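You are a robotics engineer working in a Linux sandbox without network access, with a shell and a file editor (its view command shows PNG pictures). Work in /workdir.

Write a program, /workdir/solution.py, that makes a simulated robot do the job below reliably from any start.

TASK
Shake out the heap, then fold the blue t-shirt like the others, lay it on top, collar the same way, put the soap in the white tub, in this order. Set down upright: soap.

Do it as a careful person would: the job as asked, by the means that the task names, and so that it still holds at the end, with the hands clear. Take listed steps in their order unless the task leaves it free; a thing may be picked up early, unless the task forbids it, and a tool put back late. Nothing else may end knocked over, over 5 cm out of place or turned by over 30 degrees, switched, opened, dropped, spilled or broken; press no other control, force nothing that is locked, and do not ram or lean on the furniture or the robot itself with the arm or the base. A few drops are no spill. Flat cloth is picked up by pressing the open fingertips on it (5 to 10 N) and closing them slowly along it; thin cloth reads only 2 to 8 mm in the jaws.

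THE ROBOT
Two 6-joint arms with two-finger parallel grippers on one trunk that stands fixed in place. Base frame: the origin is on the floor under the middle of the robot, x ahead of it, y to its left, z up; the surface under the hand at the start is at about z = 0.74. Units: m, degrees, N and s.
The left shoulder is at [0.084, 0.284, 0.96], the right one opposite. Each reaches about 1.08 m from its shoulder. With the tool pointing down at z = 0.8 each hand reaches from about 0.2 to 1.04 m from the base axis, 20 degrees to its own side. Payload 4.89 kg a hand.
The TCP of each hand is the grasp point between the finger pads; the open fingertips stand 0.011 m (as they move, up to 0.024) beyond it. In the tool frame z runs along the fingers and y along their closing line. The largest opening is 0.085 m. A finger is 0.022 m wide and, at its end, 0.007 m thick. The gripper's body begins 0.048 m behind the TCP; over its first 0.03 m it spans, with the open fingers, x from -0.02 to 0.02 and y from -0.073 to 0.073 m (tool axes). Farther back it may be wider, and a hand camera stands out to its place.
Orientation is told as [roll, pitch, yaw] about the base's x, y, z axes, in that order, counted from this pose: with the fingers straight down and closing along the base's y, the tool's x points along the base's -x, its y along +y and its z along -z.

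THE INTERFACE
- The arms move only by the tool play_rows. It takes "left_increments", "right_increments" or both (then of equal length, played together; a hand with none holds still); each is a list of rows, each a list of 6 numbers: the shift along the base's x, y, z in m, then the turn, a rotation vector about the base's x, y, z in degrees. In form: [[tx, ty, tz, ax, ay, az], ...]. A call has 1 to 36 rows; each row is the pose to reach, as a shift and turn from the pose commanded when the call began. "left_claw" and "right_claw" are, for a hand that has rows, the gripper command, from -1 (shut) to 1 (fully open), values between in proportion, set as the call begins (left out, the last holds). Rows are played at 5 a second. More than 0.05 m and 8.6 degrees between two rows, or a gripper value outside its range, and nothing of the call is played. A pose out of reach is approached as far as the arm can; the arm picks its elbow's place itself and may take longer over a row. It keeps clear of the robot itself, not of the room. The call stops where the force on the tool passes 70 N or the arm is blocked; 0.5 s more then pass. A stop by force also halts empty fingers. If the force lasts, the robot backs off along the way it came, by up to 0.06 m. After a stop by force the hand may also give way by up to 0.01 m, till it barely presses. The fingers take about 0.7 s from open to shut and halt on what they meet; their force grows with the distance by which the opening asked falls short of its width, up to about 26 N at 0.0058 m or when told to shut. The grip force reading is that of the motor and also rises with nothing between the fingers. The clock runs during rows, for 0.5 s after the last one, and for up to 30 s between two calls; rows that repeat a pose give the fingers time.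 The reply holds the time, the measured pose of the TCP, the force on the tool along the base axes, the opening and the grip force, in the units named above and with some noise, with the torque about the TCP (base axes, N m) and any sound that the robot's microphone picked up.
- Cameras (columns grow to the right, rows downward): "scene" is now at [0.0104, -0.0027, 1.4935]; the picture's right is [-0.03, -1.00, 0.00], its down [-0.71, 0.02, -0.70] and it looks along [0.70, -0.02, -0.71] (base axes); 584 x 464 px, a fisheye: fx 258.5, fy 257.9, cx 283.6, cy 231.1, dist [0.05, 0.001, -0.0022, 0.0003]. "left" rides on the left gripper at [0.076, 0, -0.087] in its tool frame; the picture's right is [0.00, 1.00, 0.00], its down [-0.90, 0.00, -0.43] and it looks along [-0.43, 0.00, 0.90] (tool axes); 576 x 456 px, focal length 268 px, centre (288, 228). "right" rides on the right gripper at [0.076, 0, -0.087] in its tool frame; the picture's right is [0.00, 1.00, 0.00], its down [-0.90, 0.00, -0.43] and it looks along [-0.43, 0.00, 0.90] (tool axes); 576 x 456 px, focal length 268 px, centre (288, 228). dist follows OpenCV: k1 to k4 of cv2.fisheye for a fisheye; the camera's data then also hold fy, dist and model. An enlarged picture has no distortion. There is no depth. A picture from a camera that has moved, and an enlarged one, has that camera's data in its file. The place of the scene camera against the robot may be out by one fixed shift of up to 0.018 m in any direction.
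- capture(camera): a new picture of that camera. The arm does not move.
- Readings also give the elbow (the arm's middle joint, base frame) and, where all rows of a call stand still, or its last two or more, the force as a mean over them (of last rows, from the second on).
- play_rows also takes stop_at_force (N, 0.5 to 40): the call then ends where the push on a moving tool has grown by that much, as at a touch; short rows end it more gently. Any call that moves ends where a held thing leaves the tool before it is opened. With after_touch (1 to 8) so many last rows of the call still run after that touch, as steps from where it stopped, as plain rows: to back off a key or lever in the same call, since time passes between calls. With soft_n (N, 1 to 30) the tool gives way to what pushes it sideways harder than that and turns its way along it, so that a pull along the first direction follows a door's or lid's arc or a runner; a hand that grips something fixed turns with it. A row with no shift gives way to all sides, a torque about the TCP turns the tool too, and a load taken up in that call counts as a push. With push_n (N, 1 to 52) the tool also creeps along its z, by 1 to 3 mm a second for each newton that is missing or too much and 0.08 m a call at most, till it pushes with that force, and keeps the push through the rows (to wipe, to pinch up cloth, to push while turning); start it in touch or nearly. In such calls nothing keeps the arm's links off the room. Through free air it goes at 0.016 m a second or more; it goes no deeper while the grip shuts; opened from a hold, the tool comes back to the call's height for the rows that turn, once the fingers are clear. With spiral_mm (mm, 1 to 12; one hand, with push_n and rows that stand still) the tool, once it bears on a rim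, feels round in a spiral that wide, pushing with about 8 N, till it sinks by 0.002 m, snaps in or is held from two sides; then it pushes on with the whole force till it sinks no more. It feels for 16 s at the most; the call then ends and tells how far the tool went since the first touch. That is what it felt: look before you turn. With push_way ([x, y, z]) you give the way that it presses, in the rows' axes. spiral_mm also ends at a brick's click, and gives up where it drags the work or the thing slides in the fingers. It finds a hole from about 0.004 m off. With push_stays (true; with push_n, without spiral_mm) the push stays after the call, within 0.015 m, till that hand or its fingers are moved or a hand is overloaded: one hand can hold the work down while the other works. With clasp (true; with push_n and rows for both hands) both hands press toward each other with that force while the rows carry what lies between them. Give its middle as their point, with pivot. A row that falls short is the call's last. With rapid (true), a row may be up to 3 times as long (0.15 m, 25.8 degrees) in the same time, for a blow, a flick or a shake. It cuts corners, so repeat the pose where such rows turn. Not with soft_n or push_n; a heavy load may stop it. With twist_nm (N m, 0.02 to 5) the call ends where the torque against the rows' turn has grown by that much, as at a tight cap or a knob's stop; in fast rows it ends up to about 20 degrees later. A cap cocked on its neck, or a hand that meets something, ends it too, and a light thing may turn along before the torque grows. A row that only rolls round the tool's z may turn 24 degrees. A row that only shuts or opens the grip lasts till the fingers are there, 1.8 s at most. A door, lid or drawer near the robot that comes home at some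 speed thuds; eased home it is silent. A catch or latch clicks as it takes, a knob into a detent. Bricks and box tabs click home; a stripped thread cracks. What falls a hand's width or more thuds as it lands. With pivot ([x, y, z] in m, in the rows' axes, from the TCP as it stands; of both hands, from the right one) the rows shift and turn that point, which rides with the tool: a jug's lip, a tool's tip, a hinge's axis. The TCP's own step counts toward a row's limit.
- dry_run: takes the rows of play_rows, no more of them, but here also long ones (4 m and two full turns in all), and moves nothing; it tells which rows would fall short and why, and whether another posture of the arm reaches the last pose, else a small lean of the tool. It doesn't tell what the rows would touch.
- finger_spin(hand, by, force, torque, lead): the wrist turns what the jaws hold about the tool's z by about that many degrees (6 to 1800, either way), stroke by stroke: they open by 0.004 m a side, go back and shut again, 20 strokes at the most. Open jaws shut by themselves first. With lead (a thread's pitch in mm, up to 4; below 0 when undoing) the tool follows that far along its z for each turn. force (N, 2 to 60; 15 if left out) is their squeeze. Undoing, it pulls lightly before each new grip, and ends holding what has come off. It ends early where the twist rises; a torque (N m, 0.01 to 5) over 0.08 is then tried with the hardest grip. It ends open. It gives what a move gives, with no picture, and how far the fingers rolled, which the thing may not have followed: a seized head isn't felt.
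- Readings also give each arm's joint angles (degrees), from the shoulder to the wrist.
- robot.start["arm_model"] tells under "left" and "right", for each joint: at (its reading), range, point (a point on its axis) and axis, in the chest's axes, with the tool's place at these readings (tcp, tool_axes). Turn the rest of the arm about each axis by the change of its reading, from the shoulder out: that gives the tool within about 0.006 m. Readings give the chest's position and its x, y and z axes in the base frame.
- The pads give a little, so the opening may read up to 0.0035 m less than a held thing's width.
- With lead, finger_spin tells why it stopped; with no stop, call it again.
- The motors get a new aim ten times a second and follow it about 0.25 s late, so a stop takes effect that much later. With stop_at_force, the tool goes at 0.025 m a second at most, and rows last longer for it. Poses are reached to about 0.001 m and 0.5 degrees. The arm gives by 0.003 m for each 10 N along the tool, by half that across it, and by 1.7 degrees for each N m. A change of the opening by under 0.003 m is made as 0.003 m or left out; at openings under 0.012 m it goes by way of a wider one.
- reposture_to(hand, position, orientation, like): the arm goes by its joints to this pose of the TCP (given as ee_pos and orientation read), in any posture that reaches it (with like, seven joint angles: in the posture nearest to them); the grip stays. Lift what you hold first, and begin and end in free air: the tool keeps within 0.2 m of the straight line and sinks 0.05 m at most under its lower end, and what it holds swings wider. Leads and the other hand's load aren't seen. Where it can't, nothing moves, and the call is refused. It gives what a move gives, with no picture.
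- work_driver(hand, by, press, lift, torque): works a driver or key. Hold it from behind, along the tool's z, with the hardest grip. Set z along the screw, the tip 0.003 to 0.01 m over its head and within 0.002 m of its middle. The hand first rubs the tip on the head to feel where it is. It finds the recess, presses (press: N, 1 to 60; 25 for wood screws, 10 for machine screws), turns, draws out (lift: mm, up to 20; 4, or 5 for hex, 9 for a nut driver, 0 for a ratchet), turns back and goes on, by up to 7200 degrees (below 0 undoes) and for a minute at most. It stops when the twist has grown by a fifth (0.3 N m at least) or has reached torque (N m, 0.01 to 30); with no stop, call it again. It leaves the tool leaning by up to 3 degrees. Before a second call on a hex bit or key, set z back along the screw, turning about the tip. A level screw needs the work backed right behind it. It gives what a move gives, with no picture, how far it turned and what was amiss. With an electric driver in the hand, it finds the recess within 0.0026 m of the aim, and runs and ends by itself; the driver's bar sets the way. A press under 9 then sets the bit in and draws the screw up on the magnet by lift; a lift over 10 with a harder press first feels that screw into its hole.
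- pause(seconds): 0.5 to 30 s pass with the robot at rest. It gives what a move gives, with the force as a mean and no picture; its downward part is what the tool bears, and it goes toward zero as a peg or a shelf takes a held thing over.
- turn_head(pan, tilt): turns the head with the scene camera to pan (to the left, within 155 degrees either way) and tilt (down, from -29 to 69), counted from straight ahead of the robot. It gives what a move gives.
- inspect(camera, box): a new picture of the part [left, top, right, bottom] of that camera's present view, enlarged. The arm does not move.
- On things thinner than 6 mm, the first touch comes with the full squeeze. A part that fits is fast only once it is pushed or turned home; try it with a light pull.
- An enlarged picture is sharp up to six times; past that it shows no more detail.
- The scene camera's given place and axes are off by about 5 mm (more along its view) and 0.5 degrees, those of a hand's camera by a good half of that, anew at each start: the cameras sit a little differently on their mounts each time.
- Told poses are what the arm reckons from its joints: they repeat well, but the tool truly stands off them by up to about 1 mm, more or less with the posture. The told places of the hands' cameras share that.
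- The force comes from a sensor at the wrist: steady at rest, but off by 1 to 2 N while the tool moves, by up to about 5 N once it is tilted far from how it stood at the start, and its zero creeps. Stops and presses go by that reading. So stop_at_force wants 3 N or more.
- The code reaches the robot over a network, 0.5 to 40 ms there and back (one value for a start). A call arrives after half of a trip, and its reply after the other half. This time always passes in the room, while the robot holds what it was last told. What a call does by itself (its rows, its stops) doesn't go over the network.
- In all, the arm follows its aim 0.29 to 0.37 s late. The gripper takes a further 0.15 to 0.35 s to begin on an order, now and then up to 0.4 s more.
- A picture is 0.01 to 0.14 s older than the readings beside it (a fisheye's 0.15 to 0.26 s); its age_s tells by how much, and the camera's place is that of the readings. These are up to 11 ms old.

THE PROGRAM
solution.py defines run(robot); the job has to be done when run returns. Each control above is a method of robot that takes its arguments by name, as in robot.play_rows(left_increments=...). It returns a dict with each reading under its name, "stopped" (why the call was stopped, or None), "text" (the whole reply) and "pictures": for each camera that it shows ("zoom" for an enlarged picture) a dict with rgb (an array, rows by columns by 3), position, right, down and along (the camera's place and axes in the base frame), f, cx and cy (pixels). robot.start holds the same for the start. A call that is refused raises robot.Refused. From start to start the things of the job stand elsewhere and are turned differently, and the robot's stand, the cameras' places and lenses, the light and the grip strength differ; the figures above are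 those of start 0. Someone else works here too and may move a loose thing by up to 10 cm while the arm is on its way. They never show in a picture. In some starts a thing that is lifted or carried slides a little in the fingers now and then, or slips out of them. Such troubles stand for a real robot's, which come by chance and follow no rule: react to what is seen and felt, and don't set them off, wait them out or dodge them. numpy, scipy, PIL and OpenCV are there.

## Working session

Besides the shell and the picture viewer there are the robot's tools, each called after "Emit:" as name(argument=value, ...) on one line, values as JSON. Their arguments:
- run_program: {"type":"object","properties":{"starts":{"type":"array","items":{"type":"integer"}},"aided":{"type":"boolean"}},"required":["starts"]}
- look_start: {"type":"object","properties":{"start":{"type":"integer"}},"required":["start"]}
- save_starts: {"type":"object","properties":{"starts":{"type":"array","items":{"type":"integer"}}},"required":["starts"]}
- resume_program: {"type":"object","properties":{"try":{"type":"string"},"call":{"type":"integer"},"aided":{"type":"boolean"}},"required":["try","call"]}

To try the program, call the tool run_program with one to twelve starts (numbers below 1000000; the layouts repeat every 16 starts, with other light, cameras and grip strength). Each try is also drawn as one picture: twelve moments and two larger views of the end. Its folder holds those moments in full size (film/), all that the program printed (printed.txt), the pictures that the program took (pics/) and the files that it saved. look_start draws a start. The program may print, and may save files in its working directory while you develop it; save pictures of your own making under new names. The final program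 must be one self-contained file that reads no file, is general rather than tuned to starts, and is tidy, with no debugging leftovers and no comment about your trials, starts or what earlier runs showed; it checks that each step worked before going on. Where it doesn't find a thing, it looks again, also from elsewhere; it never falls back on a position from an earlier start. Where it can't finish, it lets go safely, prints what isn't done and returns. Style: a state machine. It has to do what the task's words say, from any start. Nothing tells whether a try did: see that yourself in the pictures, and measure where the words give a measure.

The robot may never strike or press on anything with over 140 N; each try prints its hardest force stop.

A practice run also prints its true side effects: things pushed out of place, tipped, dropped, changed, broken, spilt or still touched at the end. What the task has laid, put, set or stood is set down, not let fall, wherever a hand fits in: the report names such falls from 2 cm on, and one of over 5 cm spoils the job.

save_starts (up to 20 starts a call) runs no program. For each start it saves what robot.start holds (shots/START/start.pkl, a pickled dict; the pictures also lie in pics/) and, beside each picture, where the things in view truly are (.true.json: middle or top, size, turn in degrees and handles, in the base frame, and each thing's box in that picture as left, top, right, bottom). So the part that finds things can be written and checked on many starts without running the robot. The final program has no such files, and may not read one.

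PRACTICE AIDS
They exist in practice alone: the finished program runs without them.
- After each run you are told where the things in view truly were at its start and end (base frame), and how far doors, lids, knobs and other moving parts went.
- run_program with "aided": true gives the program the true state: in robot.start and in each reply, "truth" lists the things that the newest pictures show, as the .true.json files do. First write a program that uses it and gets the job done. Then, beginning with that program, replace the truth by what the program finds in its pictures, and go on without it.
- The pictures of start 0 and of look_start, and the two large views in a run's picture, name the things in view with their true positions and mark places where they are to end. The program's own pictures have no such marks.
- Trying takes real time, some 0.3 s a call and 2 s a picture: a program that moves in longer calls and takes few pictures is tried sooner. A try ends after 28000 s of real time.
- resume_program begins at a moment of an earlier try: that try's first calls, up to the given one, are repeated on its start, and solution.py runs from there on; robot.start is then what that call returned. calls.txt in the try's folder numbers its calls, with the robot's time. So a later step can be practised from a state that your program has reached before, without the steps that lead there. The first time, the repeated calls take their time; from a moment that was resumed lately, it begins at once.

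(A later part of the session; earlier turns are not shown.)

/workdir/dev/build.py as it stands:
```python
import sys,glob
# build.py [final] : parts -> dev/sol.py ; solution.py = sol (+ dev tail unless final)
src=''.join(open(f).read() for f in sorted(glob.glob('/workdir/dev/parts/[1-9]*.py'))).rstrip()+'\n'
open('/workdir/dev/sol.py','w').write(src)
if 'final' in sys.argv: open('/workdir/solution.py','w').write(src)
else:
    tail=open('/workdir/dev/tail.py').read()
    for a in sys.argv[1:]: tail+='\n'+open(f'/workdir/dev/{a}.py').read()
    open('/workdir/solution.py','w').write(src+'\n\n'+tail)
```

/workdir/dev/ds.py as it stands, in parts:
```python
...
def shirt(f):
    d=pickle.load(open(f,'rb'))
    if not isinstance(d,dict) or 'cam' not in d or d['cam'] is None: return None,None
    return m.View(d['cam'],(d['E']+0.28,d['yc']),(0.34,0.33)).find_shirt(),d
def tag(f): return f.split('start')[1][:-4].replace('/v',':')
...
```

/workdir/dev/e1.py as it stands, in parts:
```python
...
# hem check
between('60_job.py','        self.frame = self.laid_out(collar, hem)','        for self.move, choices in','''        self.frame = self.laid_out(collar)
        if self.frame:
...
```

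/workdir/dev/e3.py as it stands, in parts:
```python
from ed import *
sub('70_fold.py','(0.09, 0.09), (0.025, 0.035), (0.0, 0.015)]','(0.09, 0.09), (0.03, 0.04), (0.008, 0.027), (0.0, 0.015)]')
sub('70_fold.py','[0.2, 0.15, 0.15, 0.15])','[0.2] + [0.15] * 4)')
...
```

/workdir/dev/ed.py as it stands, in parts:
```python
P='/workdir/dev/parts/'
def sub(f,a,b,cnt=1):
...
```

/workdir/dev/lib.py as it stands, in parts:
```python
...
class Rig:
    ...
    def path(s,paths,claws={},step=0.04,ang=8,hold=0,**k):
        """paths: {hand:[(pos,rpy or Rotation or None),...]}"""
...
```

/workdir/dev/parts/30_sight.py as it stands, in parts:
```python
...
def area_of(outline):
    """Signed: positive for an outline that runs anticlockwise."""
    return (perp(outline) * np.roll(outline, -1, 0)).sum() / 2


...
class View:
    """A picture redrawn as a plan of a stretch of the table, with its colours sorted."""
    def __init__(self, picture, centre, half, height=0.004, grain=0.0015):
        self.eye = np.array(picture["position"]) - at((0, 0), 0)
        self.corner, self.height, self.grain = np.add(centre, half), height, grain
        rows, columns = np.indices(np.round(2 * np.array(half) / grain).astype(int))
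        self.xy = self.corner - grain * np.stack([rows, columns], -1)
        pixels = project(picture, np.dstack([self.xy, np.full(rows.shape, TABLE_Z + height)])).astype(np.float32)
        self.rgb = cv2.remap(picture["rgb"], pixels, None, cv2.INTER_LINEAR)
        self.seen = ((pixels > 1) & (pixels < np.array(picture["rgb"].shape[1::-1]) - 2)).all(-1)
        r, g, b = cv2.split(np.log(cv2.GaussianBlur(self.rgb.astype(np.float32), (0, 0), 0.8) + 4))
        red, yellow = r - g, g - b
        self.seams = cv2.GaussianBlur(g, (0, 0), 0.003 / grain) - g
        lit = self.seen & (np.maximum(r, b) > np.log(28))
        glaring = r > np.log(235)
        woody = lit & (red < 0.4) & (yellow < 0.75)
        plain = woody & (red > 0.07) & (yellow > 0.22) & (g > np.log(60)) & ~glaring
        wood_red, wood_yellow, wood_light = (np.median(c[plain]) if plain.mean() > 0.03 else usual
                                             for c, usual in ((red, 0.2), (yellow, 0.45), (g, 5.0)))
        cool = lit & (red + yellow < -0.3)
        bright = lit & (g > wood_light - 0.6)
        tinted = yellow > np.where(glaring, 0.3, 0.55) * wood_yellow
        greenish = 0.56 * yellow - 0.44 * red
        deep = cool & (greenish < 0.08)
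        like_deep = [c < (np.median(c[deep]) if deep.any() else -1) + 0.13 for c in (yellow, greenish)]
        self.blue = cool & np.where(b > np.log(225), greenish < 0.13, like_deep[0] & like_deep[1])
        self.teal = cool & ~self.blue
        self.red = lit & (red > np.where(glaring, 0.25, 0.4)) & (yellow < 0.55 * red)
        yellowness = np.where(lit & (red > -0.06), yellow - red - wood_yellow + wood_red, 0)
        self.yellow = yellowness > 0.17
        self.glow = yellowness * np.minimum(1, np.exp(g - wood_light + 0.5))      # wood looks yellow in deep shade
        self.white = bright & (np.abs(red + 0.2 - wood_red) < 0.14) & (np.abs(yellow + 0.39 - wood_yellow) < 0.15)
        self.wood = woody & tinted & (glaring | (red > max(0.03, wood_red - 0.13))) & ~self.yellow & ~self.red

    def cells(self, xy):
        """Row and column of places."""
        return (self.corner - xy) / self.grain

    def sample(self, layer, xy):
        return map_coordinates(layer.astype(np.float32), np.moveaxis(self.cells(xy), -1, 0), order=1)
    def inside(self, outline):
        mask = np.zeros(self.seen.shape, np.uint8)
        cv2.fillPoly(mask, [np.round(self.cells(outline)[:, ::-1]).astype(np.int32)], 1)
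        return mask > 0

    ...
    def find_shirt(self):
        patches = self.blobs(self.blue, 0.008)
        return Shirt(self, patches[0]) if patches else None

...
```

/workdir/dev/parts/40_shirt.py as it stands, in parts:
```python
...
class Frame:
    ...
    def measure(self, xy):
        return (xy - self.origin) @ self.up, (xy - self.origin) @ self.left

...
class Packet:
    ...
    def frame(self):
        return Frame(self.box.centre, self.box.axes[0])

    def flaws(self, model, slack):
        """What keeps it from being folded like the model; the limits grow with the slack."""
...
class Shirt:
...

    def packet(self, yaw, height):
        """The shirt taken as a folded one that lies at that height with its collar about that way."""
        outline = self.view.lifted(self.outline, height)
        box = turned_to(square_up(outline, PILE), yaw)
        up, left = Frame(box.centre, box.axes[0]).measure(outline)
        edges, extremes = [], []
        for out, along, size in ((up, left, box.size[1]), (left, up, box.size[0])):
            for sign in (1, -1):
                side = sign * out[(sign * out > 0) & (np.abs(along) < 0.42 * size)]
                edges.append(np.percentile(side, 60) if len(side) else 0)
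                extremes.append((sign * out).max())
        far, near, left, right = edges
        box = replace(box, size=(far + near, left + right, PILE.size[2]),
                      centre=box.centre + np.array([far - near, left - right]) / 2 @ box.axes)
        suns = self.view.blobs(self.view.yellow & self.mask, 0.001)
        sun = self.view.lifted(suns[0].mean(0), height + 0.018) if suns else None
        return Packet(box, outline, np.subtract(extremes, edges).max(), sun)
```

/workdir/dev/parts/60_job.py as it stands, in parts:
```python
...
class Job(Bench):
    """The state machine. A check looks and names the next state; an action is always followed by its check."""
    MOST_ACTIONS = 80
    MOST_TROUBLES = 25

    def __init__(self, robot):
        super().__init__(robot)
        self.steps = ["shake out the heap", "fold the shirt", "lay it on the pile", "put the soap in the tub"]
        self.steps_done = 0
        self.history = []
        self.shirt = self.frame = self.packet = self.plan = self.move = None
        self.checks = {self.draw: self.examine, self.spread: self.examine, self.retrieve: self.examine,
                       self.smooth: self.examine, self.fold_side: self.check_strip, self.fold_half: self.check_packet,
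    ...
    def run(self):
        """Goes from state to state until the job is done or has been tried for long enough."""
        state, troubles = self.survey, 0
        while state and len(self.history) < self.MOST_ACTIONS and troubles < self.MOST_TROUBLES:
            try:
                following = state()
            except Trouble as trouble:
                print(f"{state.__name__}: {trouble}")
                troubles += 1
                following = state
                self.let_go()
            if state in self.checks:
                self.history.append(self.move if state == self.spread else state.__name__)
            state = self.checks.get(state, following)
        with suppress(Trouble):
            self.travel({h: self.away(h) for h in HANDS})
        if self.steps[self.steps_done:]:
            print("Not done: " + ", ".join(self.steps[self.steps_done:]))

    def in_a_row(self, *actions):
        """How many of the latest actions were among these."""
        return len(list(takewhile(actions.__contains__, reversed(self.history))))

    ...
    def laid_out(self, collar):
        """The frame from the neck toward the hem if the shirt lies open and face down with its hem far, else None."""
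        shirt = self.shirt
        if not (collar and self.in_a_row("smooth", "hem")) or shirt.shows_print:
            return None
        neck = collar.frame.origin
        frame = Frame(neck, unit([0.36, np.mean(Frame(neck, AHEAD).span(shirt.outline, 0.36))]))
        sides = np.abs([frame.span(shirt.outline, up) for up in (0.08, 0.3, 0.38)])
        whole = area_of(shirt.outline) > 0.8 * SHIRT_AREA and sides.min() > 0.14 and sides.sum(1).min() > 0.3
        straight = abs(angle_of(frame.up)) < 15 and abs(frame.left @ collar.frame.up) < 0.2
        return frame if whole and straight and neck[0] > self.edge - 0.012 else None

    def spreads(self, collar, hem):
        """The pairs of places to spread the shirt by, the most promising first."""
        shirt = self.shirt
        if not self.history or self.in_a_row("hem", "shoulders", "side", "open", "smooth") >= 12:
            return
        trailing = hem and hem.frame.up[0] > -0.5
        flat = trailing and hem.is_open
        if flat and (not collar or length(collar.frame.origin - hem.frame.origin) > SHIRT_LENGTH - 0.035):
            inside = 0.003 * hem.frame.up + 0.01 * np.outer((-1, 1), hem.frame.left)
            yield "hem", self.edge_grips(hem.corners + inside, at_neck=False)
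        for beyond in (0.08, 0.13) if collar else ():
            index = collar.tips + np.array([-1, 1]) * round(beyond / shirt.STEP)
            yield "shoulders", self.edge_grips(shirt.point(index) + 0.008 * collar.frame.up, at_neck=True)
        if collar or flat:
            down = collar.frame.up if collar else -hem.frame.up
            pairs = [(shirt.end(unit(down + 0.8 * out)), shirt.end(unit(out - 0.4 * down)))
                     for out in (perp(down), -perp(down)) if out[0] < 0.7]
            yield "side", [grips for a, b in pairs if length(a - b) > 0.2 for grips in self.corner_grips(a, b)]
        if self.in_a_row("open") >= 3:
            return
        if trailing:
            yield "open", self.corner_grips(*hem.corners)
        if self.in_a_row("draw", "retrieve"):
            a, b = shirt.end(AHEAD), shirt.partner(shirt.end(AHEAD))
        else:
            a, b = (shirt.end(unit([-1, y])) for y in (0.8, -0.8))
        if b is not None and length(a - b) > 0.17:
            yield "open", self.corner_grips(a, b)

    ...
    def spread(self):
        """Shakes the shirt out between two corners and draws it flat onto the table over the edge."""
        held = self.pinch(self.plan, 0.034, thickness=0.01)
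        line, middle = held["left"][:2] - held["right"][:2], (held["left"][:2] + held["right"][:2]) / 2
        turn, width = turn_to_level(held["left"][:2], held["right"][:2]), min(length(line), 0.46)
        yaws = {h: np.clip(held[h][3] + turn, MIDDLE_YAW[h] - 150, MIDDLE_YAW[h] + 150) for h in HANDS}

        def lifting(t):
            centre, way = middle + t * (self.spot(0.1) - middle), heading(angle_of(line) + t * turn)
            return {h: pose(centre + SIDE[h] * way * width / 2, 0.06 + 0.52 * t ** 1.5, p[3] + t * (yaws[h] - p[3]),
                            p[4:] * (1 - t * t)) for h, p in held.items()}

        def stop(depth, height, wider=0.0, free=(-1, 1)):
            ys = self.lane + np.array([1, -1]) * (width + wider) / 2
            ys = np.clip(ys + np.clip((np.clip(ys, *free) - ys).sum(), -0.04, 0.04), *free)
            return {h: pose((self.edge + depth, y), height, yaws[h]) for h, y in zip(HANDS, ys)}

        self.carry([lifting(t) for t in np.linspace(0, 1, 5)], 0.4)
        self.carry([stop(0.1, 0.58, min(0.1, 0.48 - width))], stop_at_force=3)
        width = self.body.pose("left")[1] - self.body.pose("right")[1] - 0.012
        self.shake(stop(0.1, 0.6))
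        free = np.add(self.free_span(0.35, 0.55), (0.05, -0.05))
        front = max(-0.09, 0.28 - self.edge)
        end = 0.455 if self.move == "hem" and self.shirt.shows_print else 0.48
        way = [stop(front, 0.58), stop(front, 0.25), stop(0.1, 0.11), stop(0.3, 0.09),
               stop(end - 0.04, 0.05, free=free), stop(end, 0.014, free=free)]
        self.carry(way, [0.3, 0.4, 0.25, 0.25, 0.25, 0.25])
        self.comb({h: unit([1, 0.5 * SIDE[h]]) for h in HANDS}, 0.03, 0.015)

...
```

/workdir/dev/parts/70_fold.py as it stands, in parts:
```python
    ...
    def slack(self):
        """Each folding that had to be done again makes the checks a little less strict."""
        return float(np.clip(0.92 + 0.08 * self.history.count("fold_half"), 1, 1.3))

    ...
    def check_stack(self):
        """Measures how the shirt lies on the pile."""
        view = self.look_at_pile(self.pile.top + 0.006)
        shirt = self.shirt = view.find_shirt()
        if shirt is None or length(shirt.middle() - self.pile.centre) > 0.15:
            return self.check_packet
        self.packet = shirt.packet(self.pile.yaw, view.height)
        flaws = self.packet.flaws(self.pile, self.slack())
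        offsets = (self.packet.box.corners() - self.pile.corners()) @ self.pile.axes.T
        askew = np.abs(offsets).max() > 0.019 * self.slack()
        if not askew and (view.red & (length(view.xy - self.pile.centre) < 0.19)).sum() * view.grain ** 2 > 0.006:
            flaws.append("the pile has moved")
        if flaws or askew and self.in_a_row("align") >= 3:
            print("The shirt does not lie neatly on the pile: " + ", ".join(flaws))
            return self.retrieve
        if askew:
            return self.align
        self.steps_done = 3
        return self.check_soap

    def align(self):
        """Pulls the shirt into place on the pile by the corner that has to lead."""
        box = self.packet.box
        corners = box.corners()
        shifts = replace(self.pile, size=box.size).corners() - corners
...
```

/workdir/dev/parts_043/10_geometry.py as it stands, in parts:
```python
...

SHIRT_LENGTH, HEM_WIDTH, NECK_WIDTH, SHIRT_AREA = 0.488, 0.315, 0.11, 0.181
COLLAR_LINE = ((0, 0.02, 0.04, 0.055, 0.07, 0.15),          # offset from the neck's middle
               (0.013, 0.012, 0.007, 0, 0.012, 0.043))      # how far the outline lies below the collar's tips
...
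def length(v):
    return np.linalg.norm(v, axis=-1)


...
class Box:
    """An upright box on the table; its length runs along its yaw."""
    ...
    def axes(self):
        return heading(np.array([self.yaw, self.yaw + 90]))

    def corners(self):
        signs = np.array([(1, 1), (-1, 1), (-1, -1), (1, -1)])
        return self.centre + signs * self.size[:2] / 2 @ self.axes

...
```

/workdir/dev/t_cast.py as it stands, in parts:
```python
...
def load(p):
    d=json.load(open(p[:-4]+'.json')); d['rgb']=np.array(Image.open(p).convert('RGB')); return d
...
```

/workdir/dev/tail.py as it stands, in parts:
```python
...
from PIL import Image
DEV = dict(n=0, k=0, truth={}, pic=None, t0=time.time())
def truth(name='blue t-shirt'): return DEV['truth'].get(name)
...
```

View /workdir/dev/v/a.png

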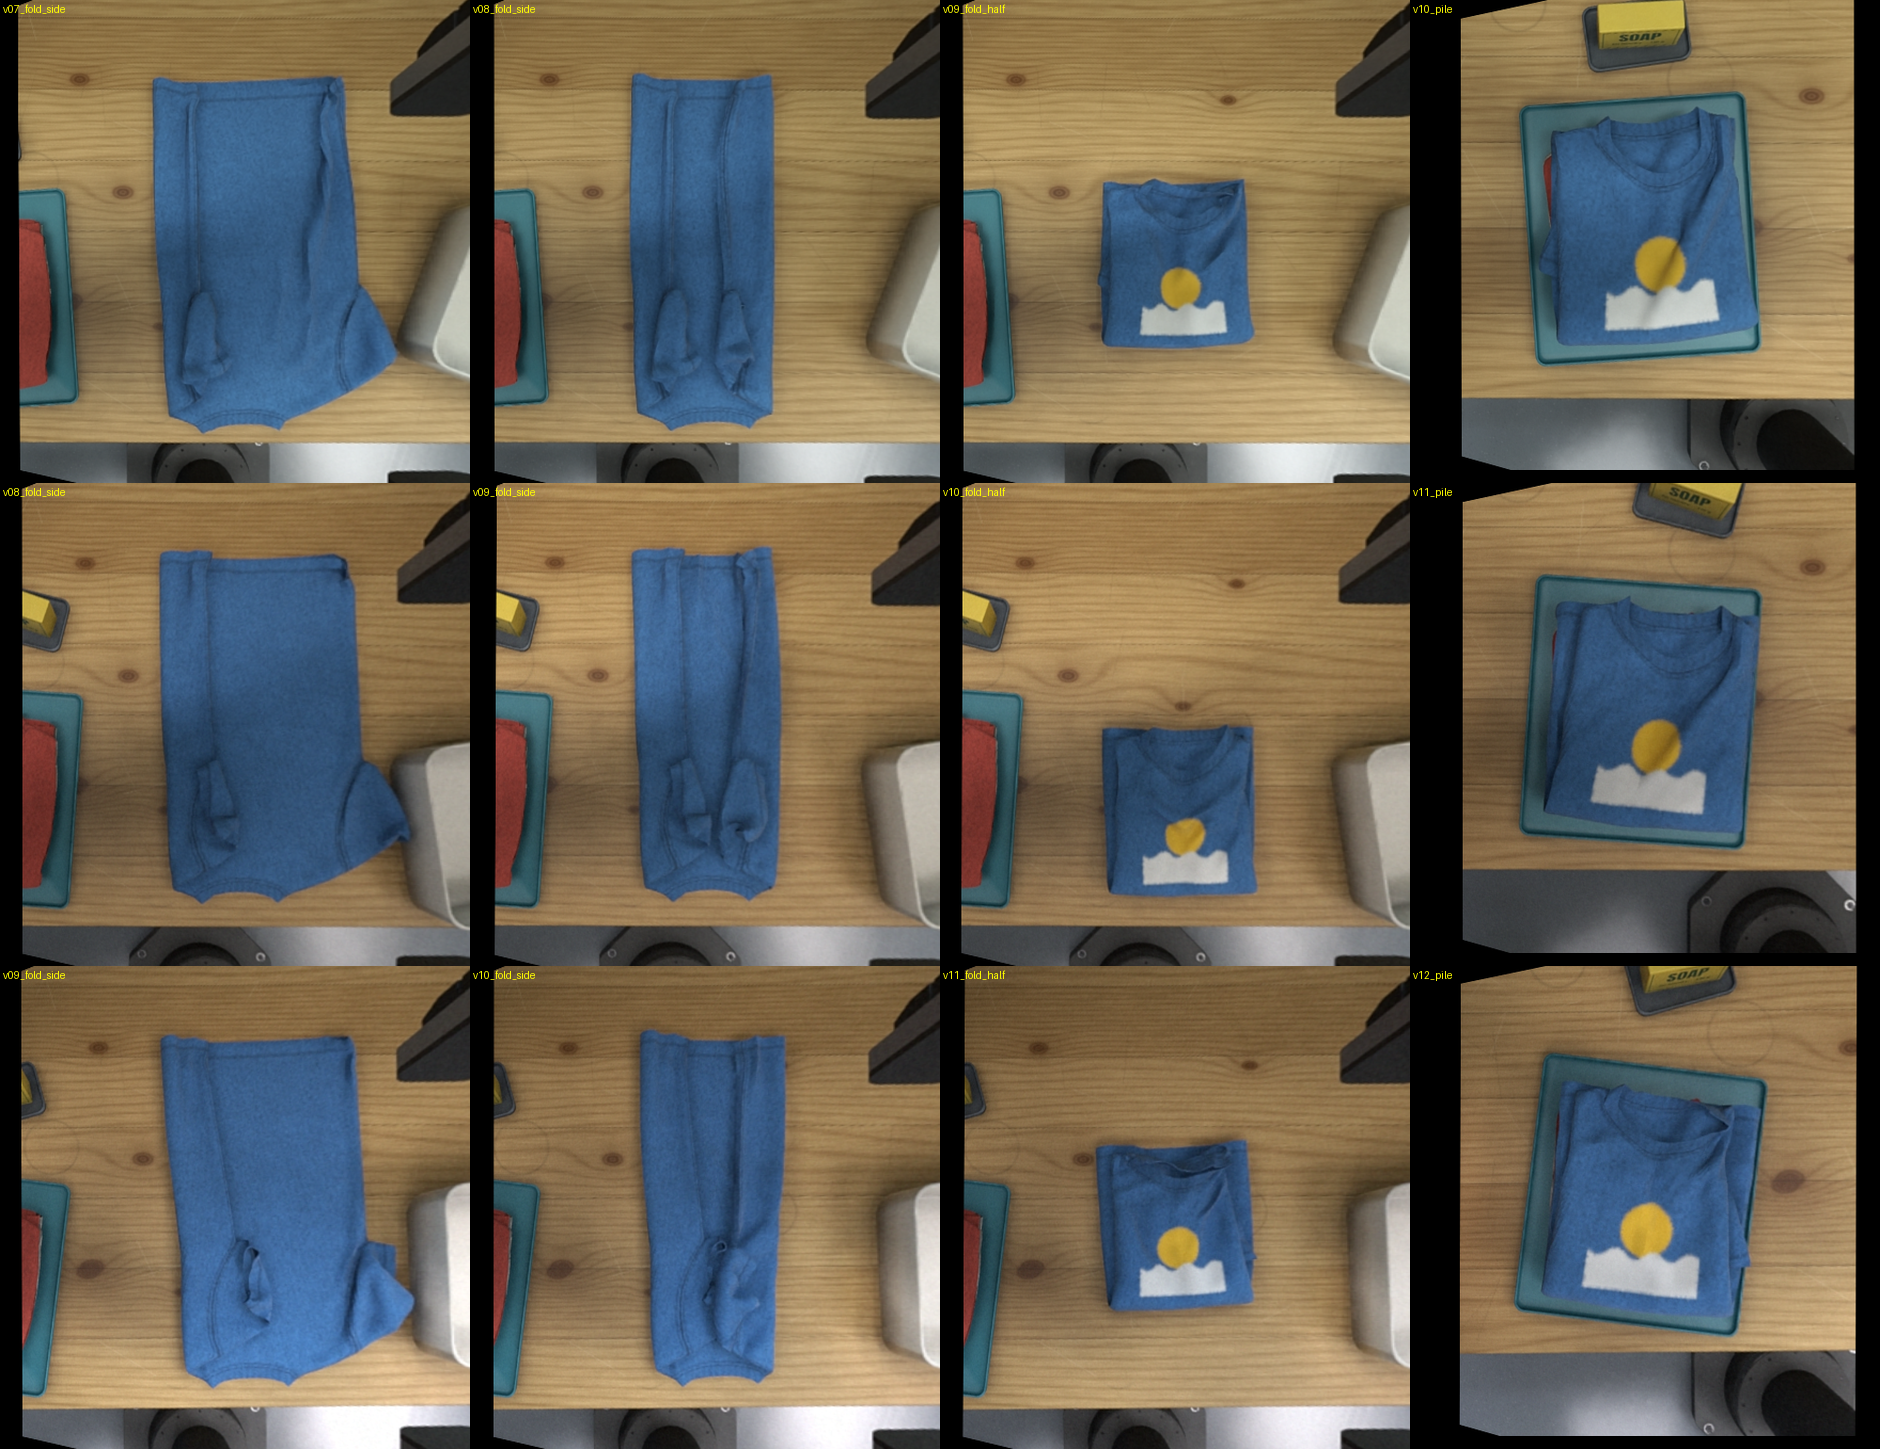

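```bash
cd /workdir/dev; cp -r parts parts_044b; cat ed.py; python3 - <<'E'
import re
def sub(f,a,b):
    p='/workdir/dev/parts/'+f; s=open(p).read(); assert s.count(a)==1,(f,a,s.count(a)); open(p,'w').write(s.replace(a,b))
sub('10_geometry.py','SHIRT_LENGTH, HEM_WIDTH, NECK_WIDTH, SHIRT_AREA = 0.488, 0.315, 0.11, 0.181\n',
 'SHIRT_LENGTH, HEM_WIDTH, NECK_WIDTH = 0.488, 0.315, 0.11\nUPPER_LENGTH, UPPER_AREA = 0.4, 0.147         # of the shirt from its neck down, with the sleeves spread\n')
sub('60_job.py','''        whole = area_of(shirt.outline) > 0.8 * SHIRT_AREA and sides.min() > 0.14 and sides.sum(1).min() > 0.3
''','''        area = (frame.measure(shirt.points)[0] < UPPER_LENGTH).sum() * shirt.view.grain ** 2
        enough = (0.925 - 0.007 * self.history.count("hem")) * UPPER_AREA
        whole = area > enough and sides.min() > 0.14 and sides.sum(1).min() > 0.3
''')
sub('60_job.py','        if collar or flat:\n','        if (collar or flat) and self.in_a_row("side") < 3:\n')
sub('60_job.py','''        end = 0.455 if self.move == "hem" and self.shirt.shows_print else 0.48
''','''        end = {"side": 0.435, "hem": 0.455 if self.shirt.shows_print else 0.48}.get(self.move, 0.48)
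''')
sub('60_job.py','MOST_ACTIONS = 80\n','MOST_ACTIONS = 80\n    ACTIONS_TO_REFOLD = 18\n')
sub('60_job.py','''                self.history.append(self.move if state == self.spread else state.__name__)
''','''                self.history.append(self.move if state == self.spread else state.__name__)
                print(f"Action {len(self.history)}: {self.history[-1]}")
''')
sub('70_fold.py','''        """Each folding that had to be done again makes the checks a little less strict."""
        return float(np.clip(0.92 + 0.08 * self.history.count("fold_half"), 1, 1.3))''',
'''        """From the fourth folding on, each one makes the checks a little less strict."""
        return float(np.clip(0.7 + 0.1 * self.history.count("fold_half"), 1, 1.3))''')
sub('70_fold.py','''        if not askew and (view.red & (length(view.xy - self.pile.centre) < 0.19)).sum() * view.grain ** 2 > 0.006:
            flaws.append("the pile has moved")
        if flaws or askew and self.in_a_row("align") >= 3:
            print("The shirt does not lie neatly on the pile: " + ", ".join(flaws))
            return self.retrieve
        if askew:
            return self.align
        self.steps_done = 3
        return self.check_soap
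''','''        if not askew and (view.red & (length(view.xy - self.pile.centre) < 0.19)).sum() * view.grain ** 2 > 0.006:
            flaws.append("the pile has moved")
        if shirt.creases(self.packet.box) > 0.145 * self.slack():
            flaws.append("creases")
        if askew and not flaws and self.in_a_row("align") < 3:
            return self.align
        if flaws or askew:
            print("The shirt does not lie neatly on the pile: " + ", ".join(flaws or ["askew"]))
            if len(self.history) + self.ACTIONS_TO_REFOLD <= self.MOST_ACTIONS:
                return self.retrieve
            print("Not done: fold the shirt neatly")
        self.steps_done = 3
        return self.check_soap
''')
sub('40_shirt.py','''    def packet(self, yaw, height):''','''    def creases(self, box):
        """How much darker than the cloth around them the deepest hollows inside that box are."""
        view = self.view
        cloth = (view.blue & self.mask).astype(np.float32)
        light = cloth * np.log(view.rgb[..., 2].astype(np.float32) + 4)
        inner = replace(box, size=np.subtract(box.size, (0.04, 0.06, 0)))
        plain = view.inside(inner.corners()) & (cv2.erode(cloth, np.ones((9, 9), np.uint8)) > 0)
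        around, within = (cv2.GaussianBlur(light, (0, 0), blur)[plain] / cv2.GaussianBlur(cloth, (0, 0), blur)[plain]
                          for blur in (0.02 / view.grain, 0.004 / view.grain))
        return np.percentile(around - within, 98) if plain.any() else np.inf

    def packet(self, yaw, height):''')
s=open('/workdir/dev/parts/30_sight.py').read()
a=s.index("        r, g, b = cv2.split(np.log(cv2.GaussianBlur(self.rgb"); b=s.index("    def cells(self, xy):")
new='''        r, g, b = cv2.split(np.log(cv2.GaussianBlur(self.rgb.astype(np.float32), (0, 0), 0.8) + 4))
        red, yellow = r - g, g - b
        lit = self.seen & (np.maximum(r, b) > np.log(28))
        glaring = r > np.log(235)
        self.seams = cv2.GaussianBlur(g, (0, 0), 0.003 / grain) - g
        self.red = lit & (red > np.where(glaring, 0.25, 0.4)) & (yellow < 0.55 * red)

        # The shirt is told from the greener tray by comparison with the deepest blue in view.
        cool = lit & (red + yellow < -0.3)
        greenish = 0.56 * yellow - 0.44 * red
        deep = cool & (greenish < 0.08)
        like_deep = [c < (np.median(c[deep]) if deep.any() else -1) + 0.13 for c in (yellow, greenish)]
        self.blue = cool & np.where(b > np.log(225), greenish < 0.13, like_deep[0] & like_deep[1])
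        self.teal = cool & ~self.blue

        # Yellow and white are told by comparison with the table's wood, which takes out the camera's colour cast.
        woody = lit & (red < 0.4) & (yellow < 0.75)
        plain = woody & (red > 0.07) & (yellow > 0.22) & (g > np.log(60)) & ~glaring
        wood_red, wood_yellow, wood_light = (np.median(c[plain]) if plain.mean() > 0.03 else usual
                                             for c, usual in ((red, 0.2), (yellow, 0.45), (g, 5.0)))
        bright = lit & (g > wood_light - 0.6)
        tinted = yellow > np.where(glaring, 0.3, 0.55) * wood_yellow
        yellowness = np.where(lit & (red > -0.06), yellow - red - wood_yellow + wood_red, 0)
        self.yellow = yellowness > 0.17
        self.glow = yellowness * np.minimum(1, np.exp(g - wood_light + 0.5))      # wood looks yellow in deep shade
        self.white = bright & (np.abs(red + 0.2 - wood_red) < 0.14) & (np.abs(yellow + 0.39 - wood_yellow) < 0.15)
        self.wood = woody & tinted & (glaring | (red > max(0.03, wood_red - 0.13))) & ~self.yellow & ~self.red

'''
open('/workdir/dev/parts/30_sight.py','w').write(s[:a]+new+s[b:])
E
sed -i 's/^DEV = dict/SHIRT_AREA = 0.181\nDEV = dict/' tail.py; python3 build.py final; awk 'length>120{print FILENAME": "FNR}' /workdir/solution.py; grep -n SHIRT_AREA /workdir/solution.py; python3 - <<'E'
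import sys; sys.path.insert(0,'/workdir/dev')
from ds import *
for f in sorted(glob.glob('/workdir/runs/044_start*/v*_pile.pkl')):
    d=pickle.load(open(f,'rb')); pile=m.Box(**d['state']['pile'])
    v=m.View(d['cam'],pile.centre,(0.25,0.25),pile.top+0.006,0.001); s=v.find_shirt(); p=s.packet(pile.yaw,v.height)
    print(tag(f),'%.3f'%s.creases(p.box),p.flaws(pile,1.0),'out %.3f'%p.sticks_out, np.round(p.box.size[:2],3), np.abs((p.box.corners()-pile.corners())@pile.axes.T).max().round(3))
E
```

```text
P='/workdir/dev/parts/'
def sub(f,a,b,cnt=1):
    f=f if f[0]=='/' else P+f
    s=open(f).read(); assert a in s,(f,a); open(f,'w').write(s.replace(a,b,cnt))
def between(f,a,b,new):
    f=f if f[0]=='/' else P+f
    s=open(f).read(); i=s.index(a); j=s.index(b,i) if b else len(s); open(f,'w').write(s[:i]+new+s[j:])
400:11_pile 0.076 [] out 0.005 [0.237 0.222] 0.01
401:10_pile 0.179 [] out 0.013 [0.233 0.206] 0.006
403:11_pile 0.115 [] out 0.006 [0.232 0.233] 0.017
404:13_pile 0.059 ['size', 'sticking out'] out 0.021 [0.216 0.211] 0.029
404:31_pile 0.095 [] out 0.006 [0.233 0.208] 0.003
406:10_pile 0.049 [] out 0.005 [0.235 0.217] 0.006
409:11_pile 0.171 [] out 0.009 [0.231 0.213] 0.008
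410:33_pile 0.120 ['collar to the side'] out 0.008 [0.233 0.23 ] 0.011
411:24_pile 0.079 [] out 0.011 [0.236 0.21 ] 0.018
412:10_pile 0.064 [] out 0.011 [0.229 0.211] 0.007
414:11_pile 0.054 [] out 0.006 [0.236 0.211] 0.005
414:24_pile 0.057 [] out 0.014 [0.237 0.205] 0.01
415:25_pile 0.103 [] out 0.010 [0.239 0.206] 0.006
```

```bash
cd /workdir/dev; timeout 550 python3 t_all.py 2>&1 | tail -8; python3 -c "import ast;ast.parse(open('/workdir/solution.py').read())"; wc -l /workdir/solution.py; tail -5 /workdir/solution.py
```

```text
8 10 [(120, ['s:WRONG folded re 0.039', 'l:soap None'])]
9 10 []
10 10 []
11 10 [(507, ['s:WRONG folded re 0.035']), (555, ['l:soap 0.026'])]
12 9 [(540, ['s:SHIRT [0.88 0.15]']), (556, ['s:SHIRT [0.88 0.15]'])]
13 9 []
14 10 [(126, ['s:SHIRT [0.86 0.03]']), (510, ['s:SHIRT [0.86 0.04]']), (558, ['s:SHIRT [0.87 0.01]'])]
15 10 []
1464 /workdir/solution.py
            body.move({hand: [raised(body.pose(hand), 0.004)]}, 0.02, stop_at_force=4)
        body.stay([hand], 1, min(body.opening(hand) + 0.025, WIDE))
        body.move({hand: [backed(body.pose(hand), 0.1)]}, 0.12)
def run(robot):
    Job(robot).run()
```

```bash
cd /workdir/dev; python3 - <<'E'
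import glob
for f in sorted(glob.glob('parts/*.py')):
    s=open(f).read().strip('\n')+'\n'
    n={'60':1,'70':1,'90':0}.get(f[6:8],2)
    open(f,'w').write(s+'\n'*n)
E
python3 build.py final; python3 - <<'E'
import re
L=open('/workdir/solution.py').read().split('\n')
for i,l in enumerate(L):
    if re.match(r'(def |class |@|# ---)',l) and not (L[i-1].startswith('@') or (L[i-1]==''and L[i-2]=='') or L[i-2].startswith('# ---')): print(i+1,l)
    if l.rstrip()!=l: print('ws',i+1)
    if i>2 and l==''==L[i-1]==L[i-2]: print('3 blank',i+1)
E
tail -7 /workdir/solution.py; grep -n "print(" /workdir/solution.py
```

```text
            body.move({hand: [raised(body.pose(hand), 0.004)]}, 0.02, stop_at_force=4)
        body.stay([hand], 1, min(body.opening(hand) + 0.025, WIDE))
        body.move({hand: [backed(body.pose(hand), 0.1)]}, 0.12)


def run(robot):
    Job(robot).run()
950:                print(f"{state.__name__}: {trouble}")
956:                print(f"Action {len(self.history)}: {self.history[-1]}")
961:            print("Not done: " + ", ".join(self.steps[self.steps_done:]))
1201:            print("The sides are not folded evenly.")
1284:            print("The fold is not neat: " + ", ".join(flaws))
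1347:            print("The shirt does not lie neatly on the pile: " + ", ".join(flaws or ["askew"]))
1350:            print("Not done: fold the shirt neatly")
```

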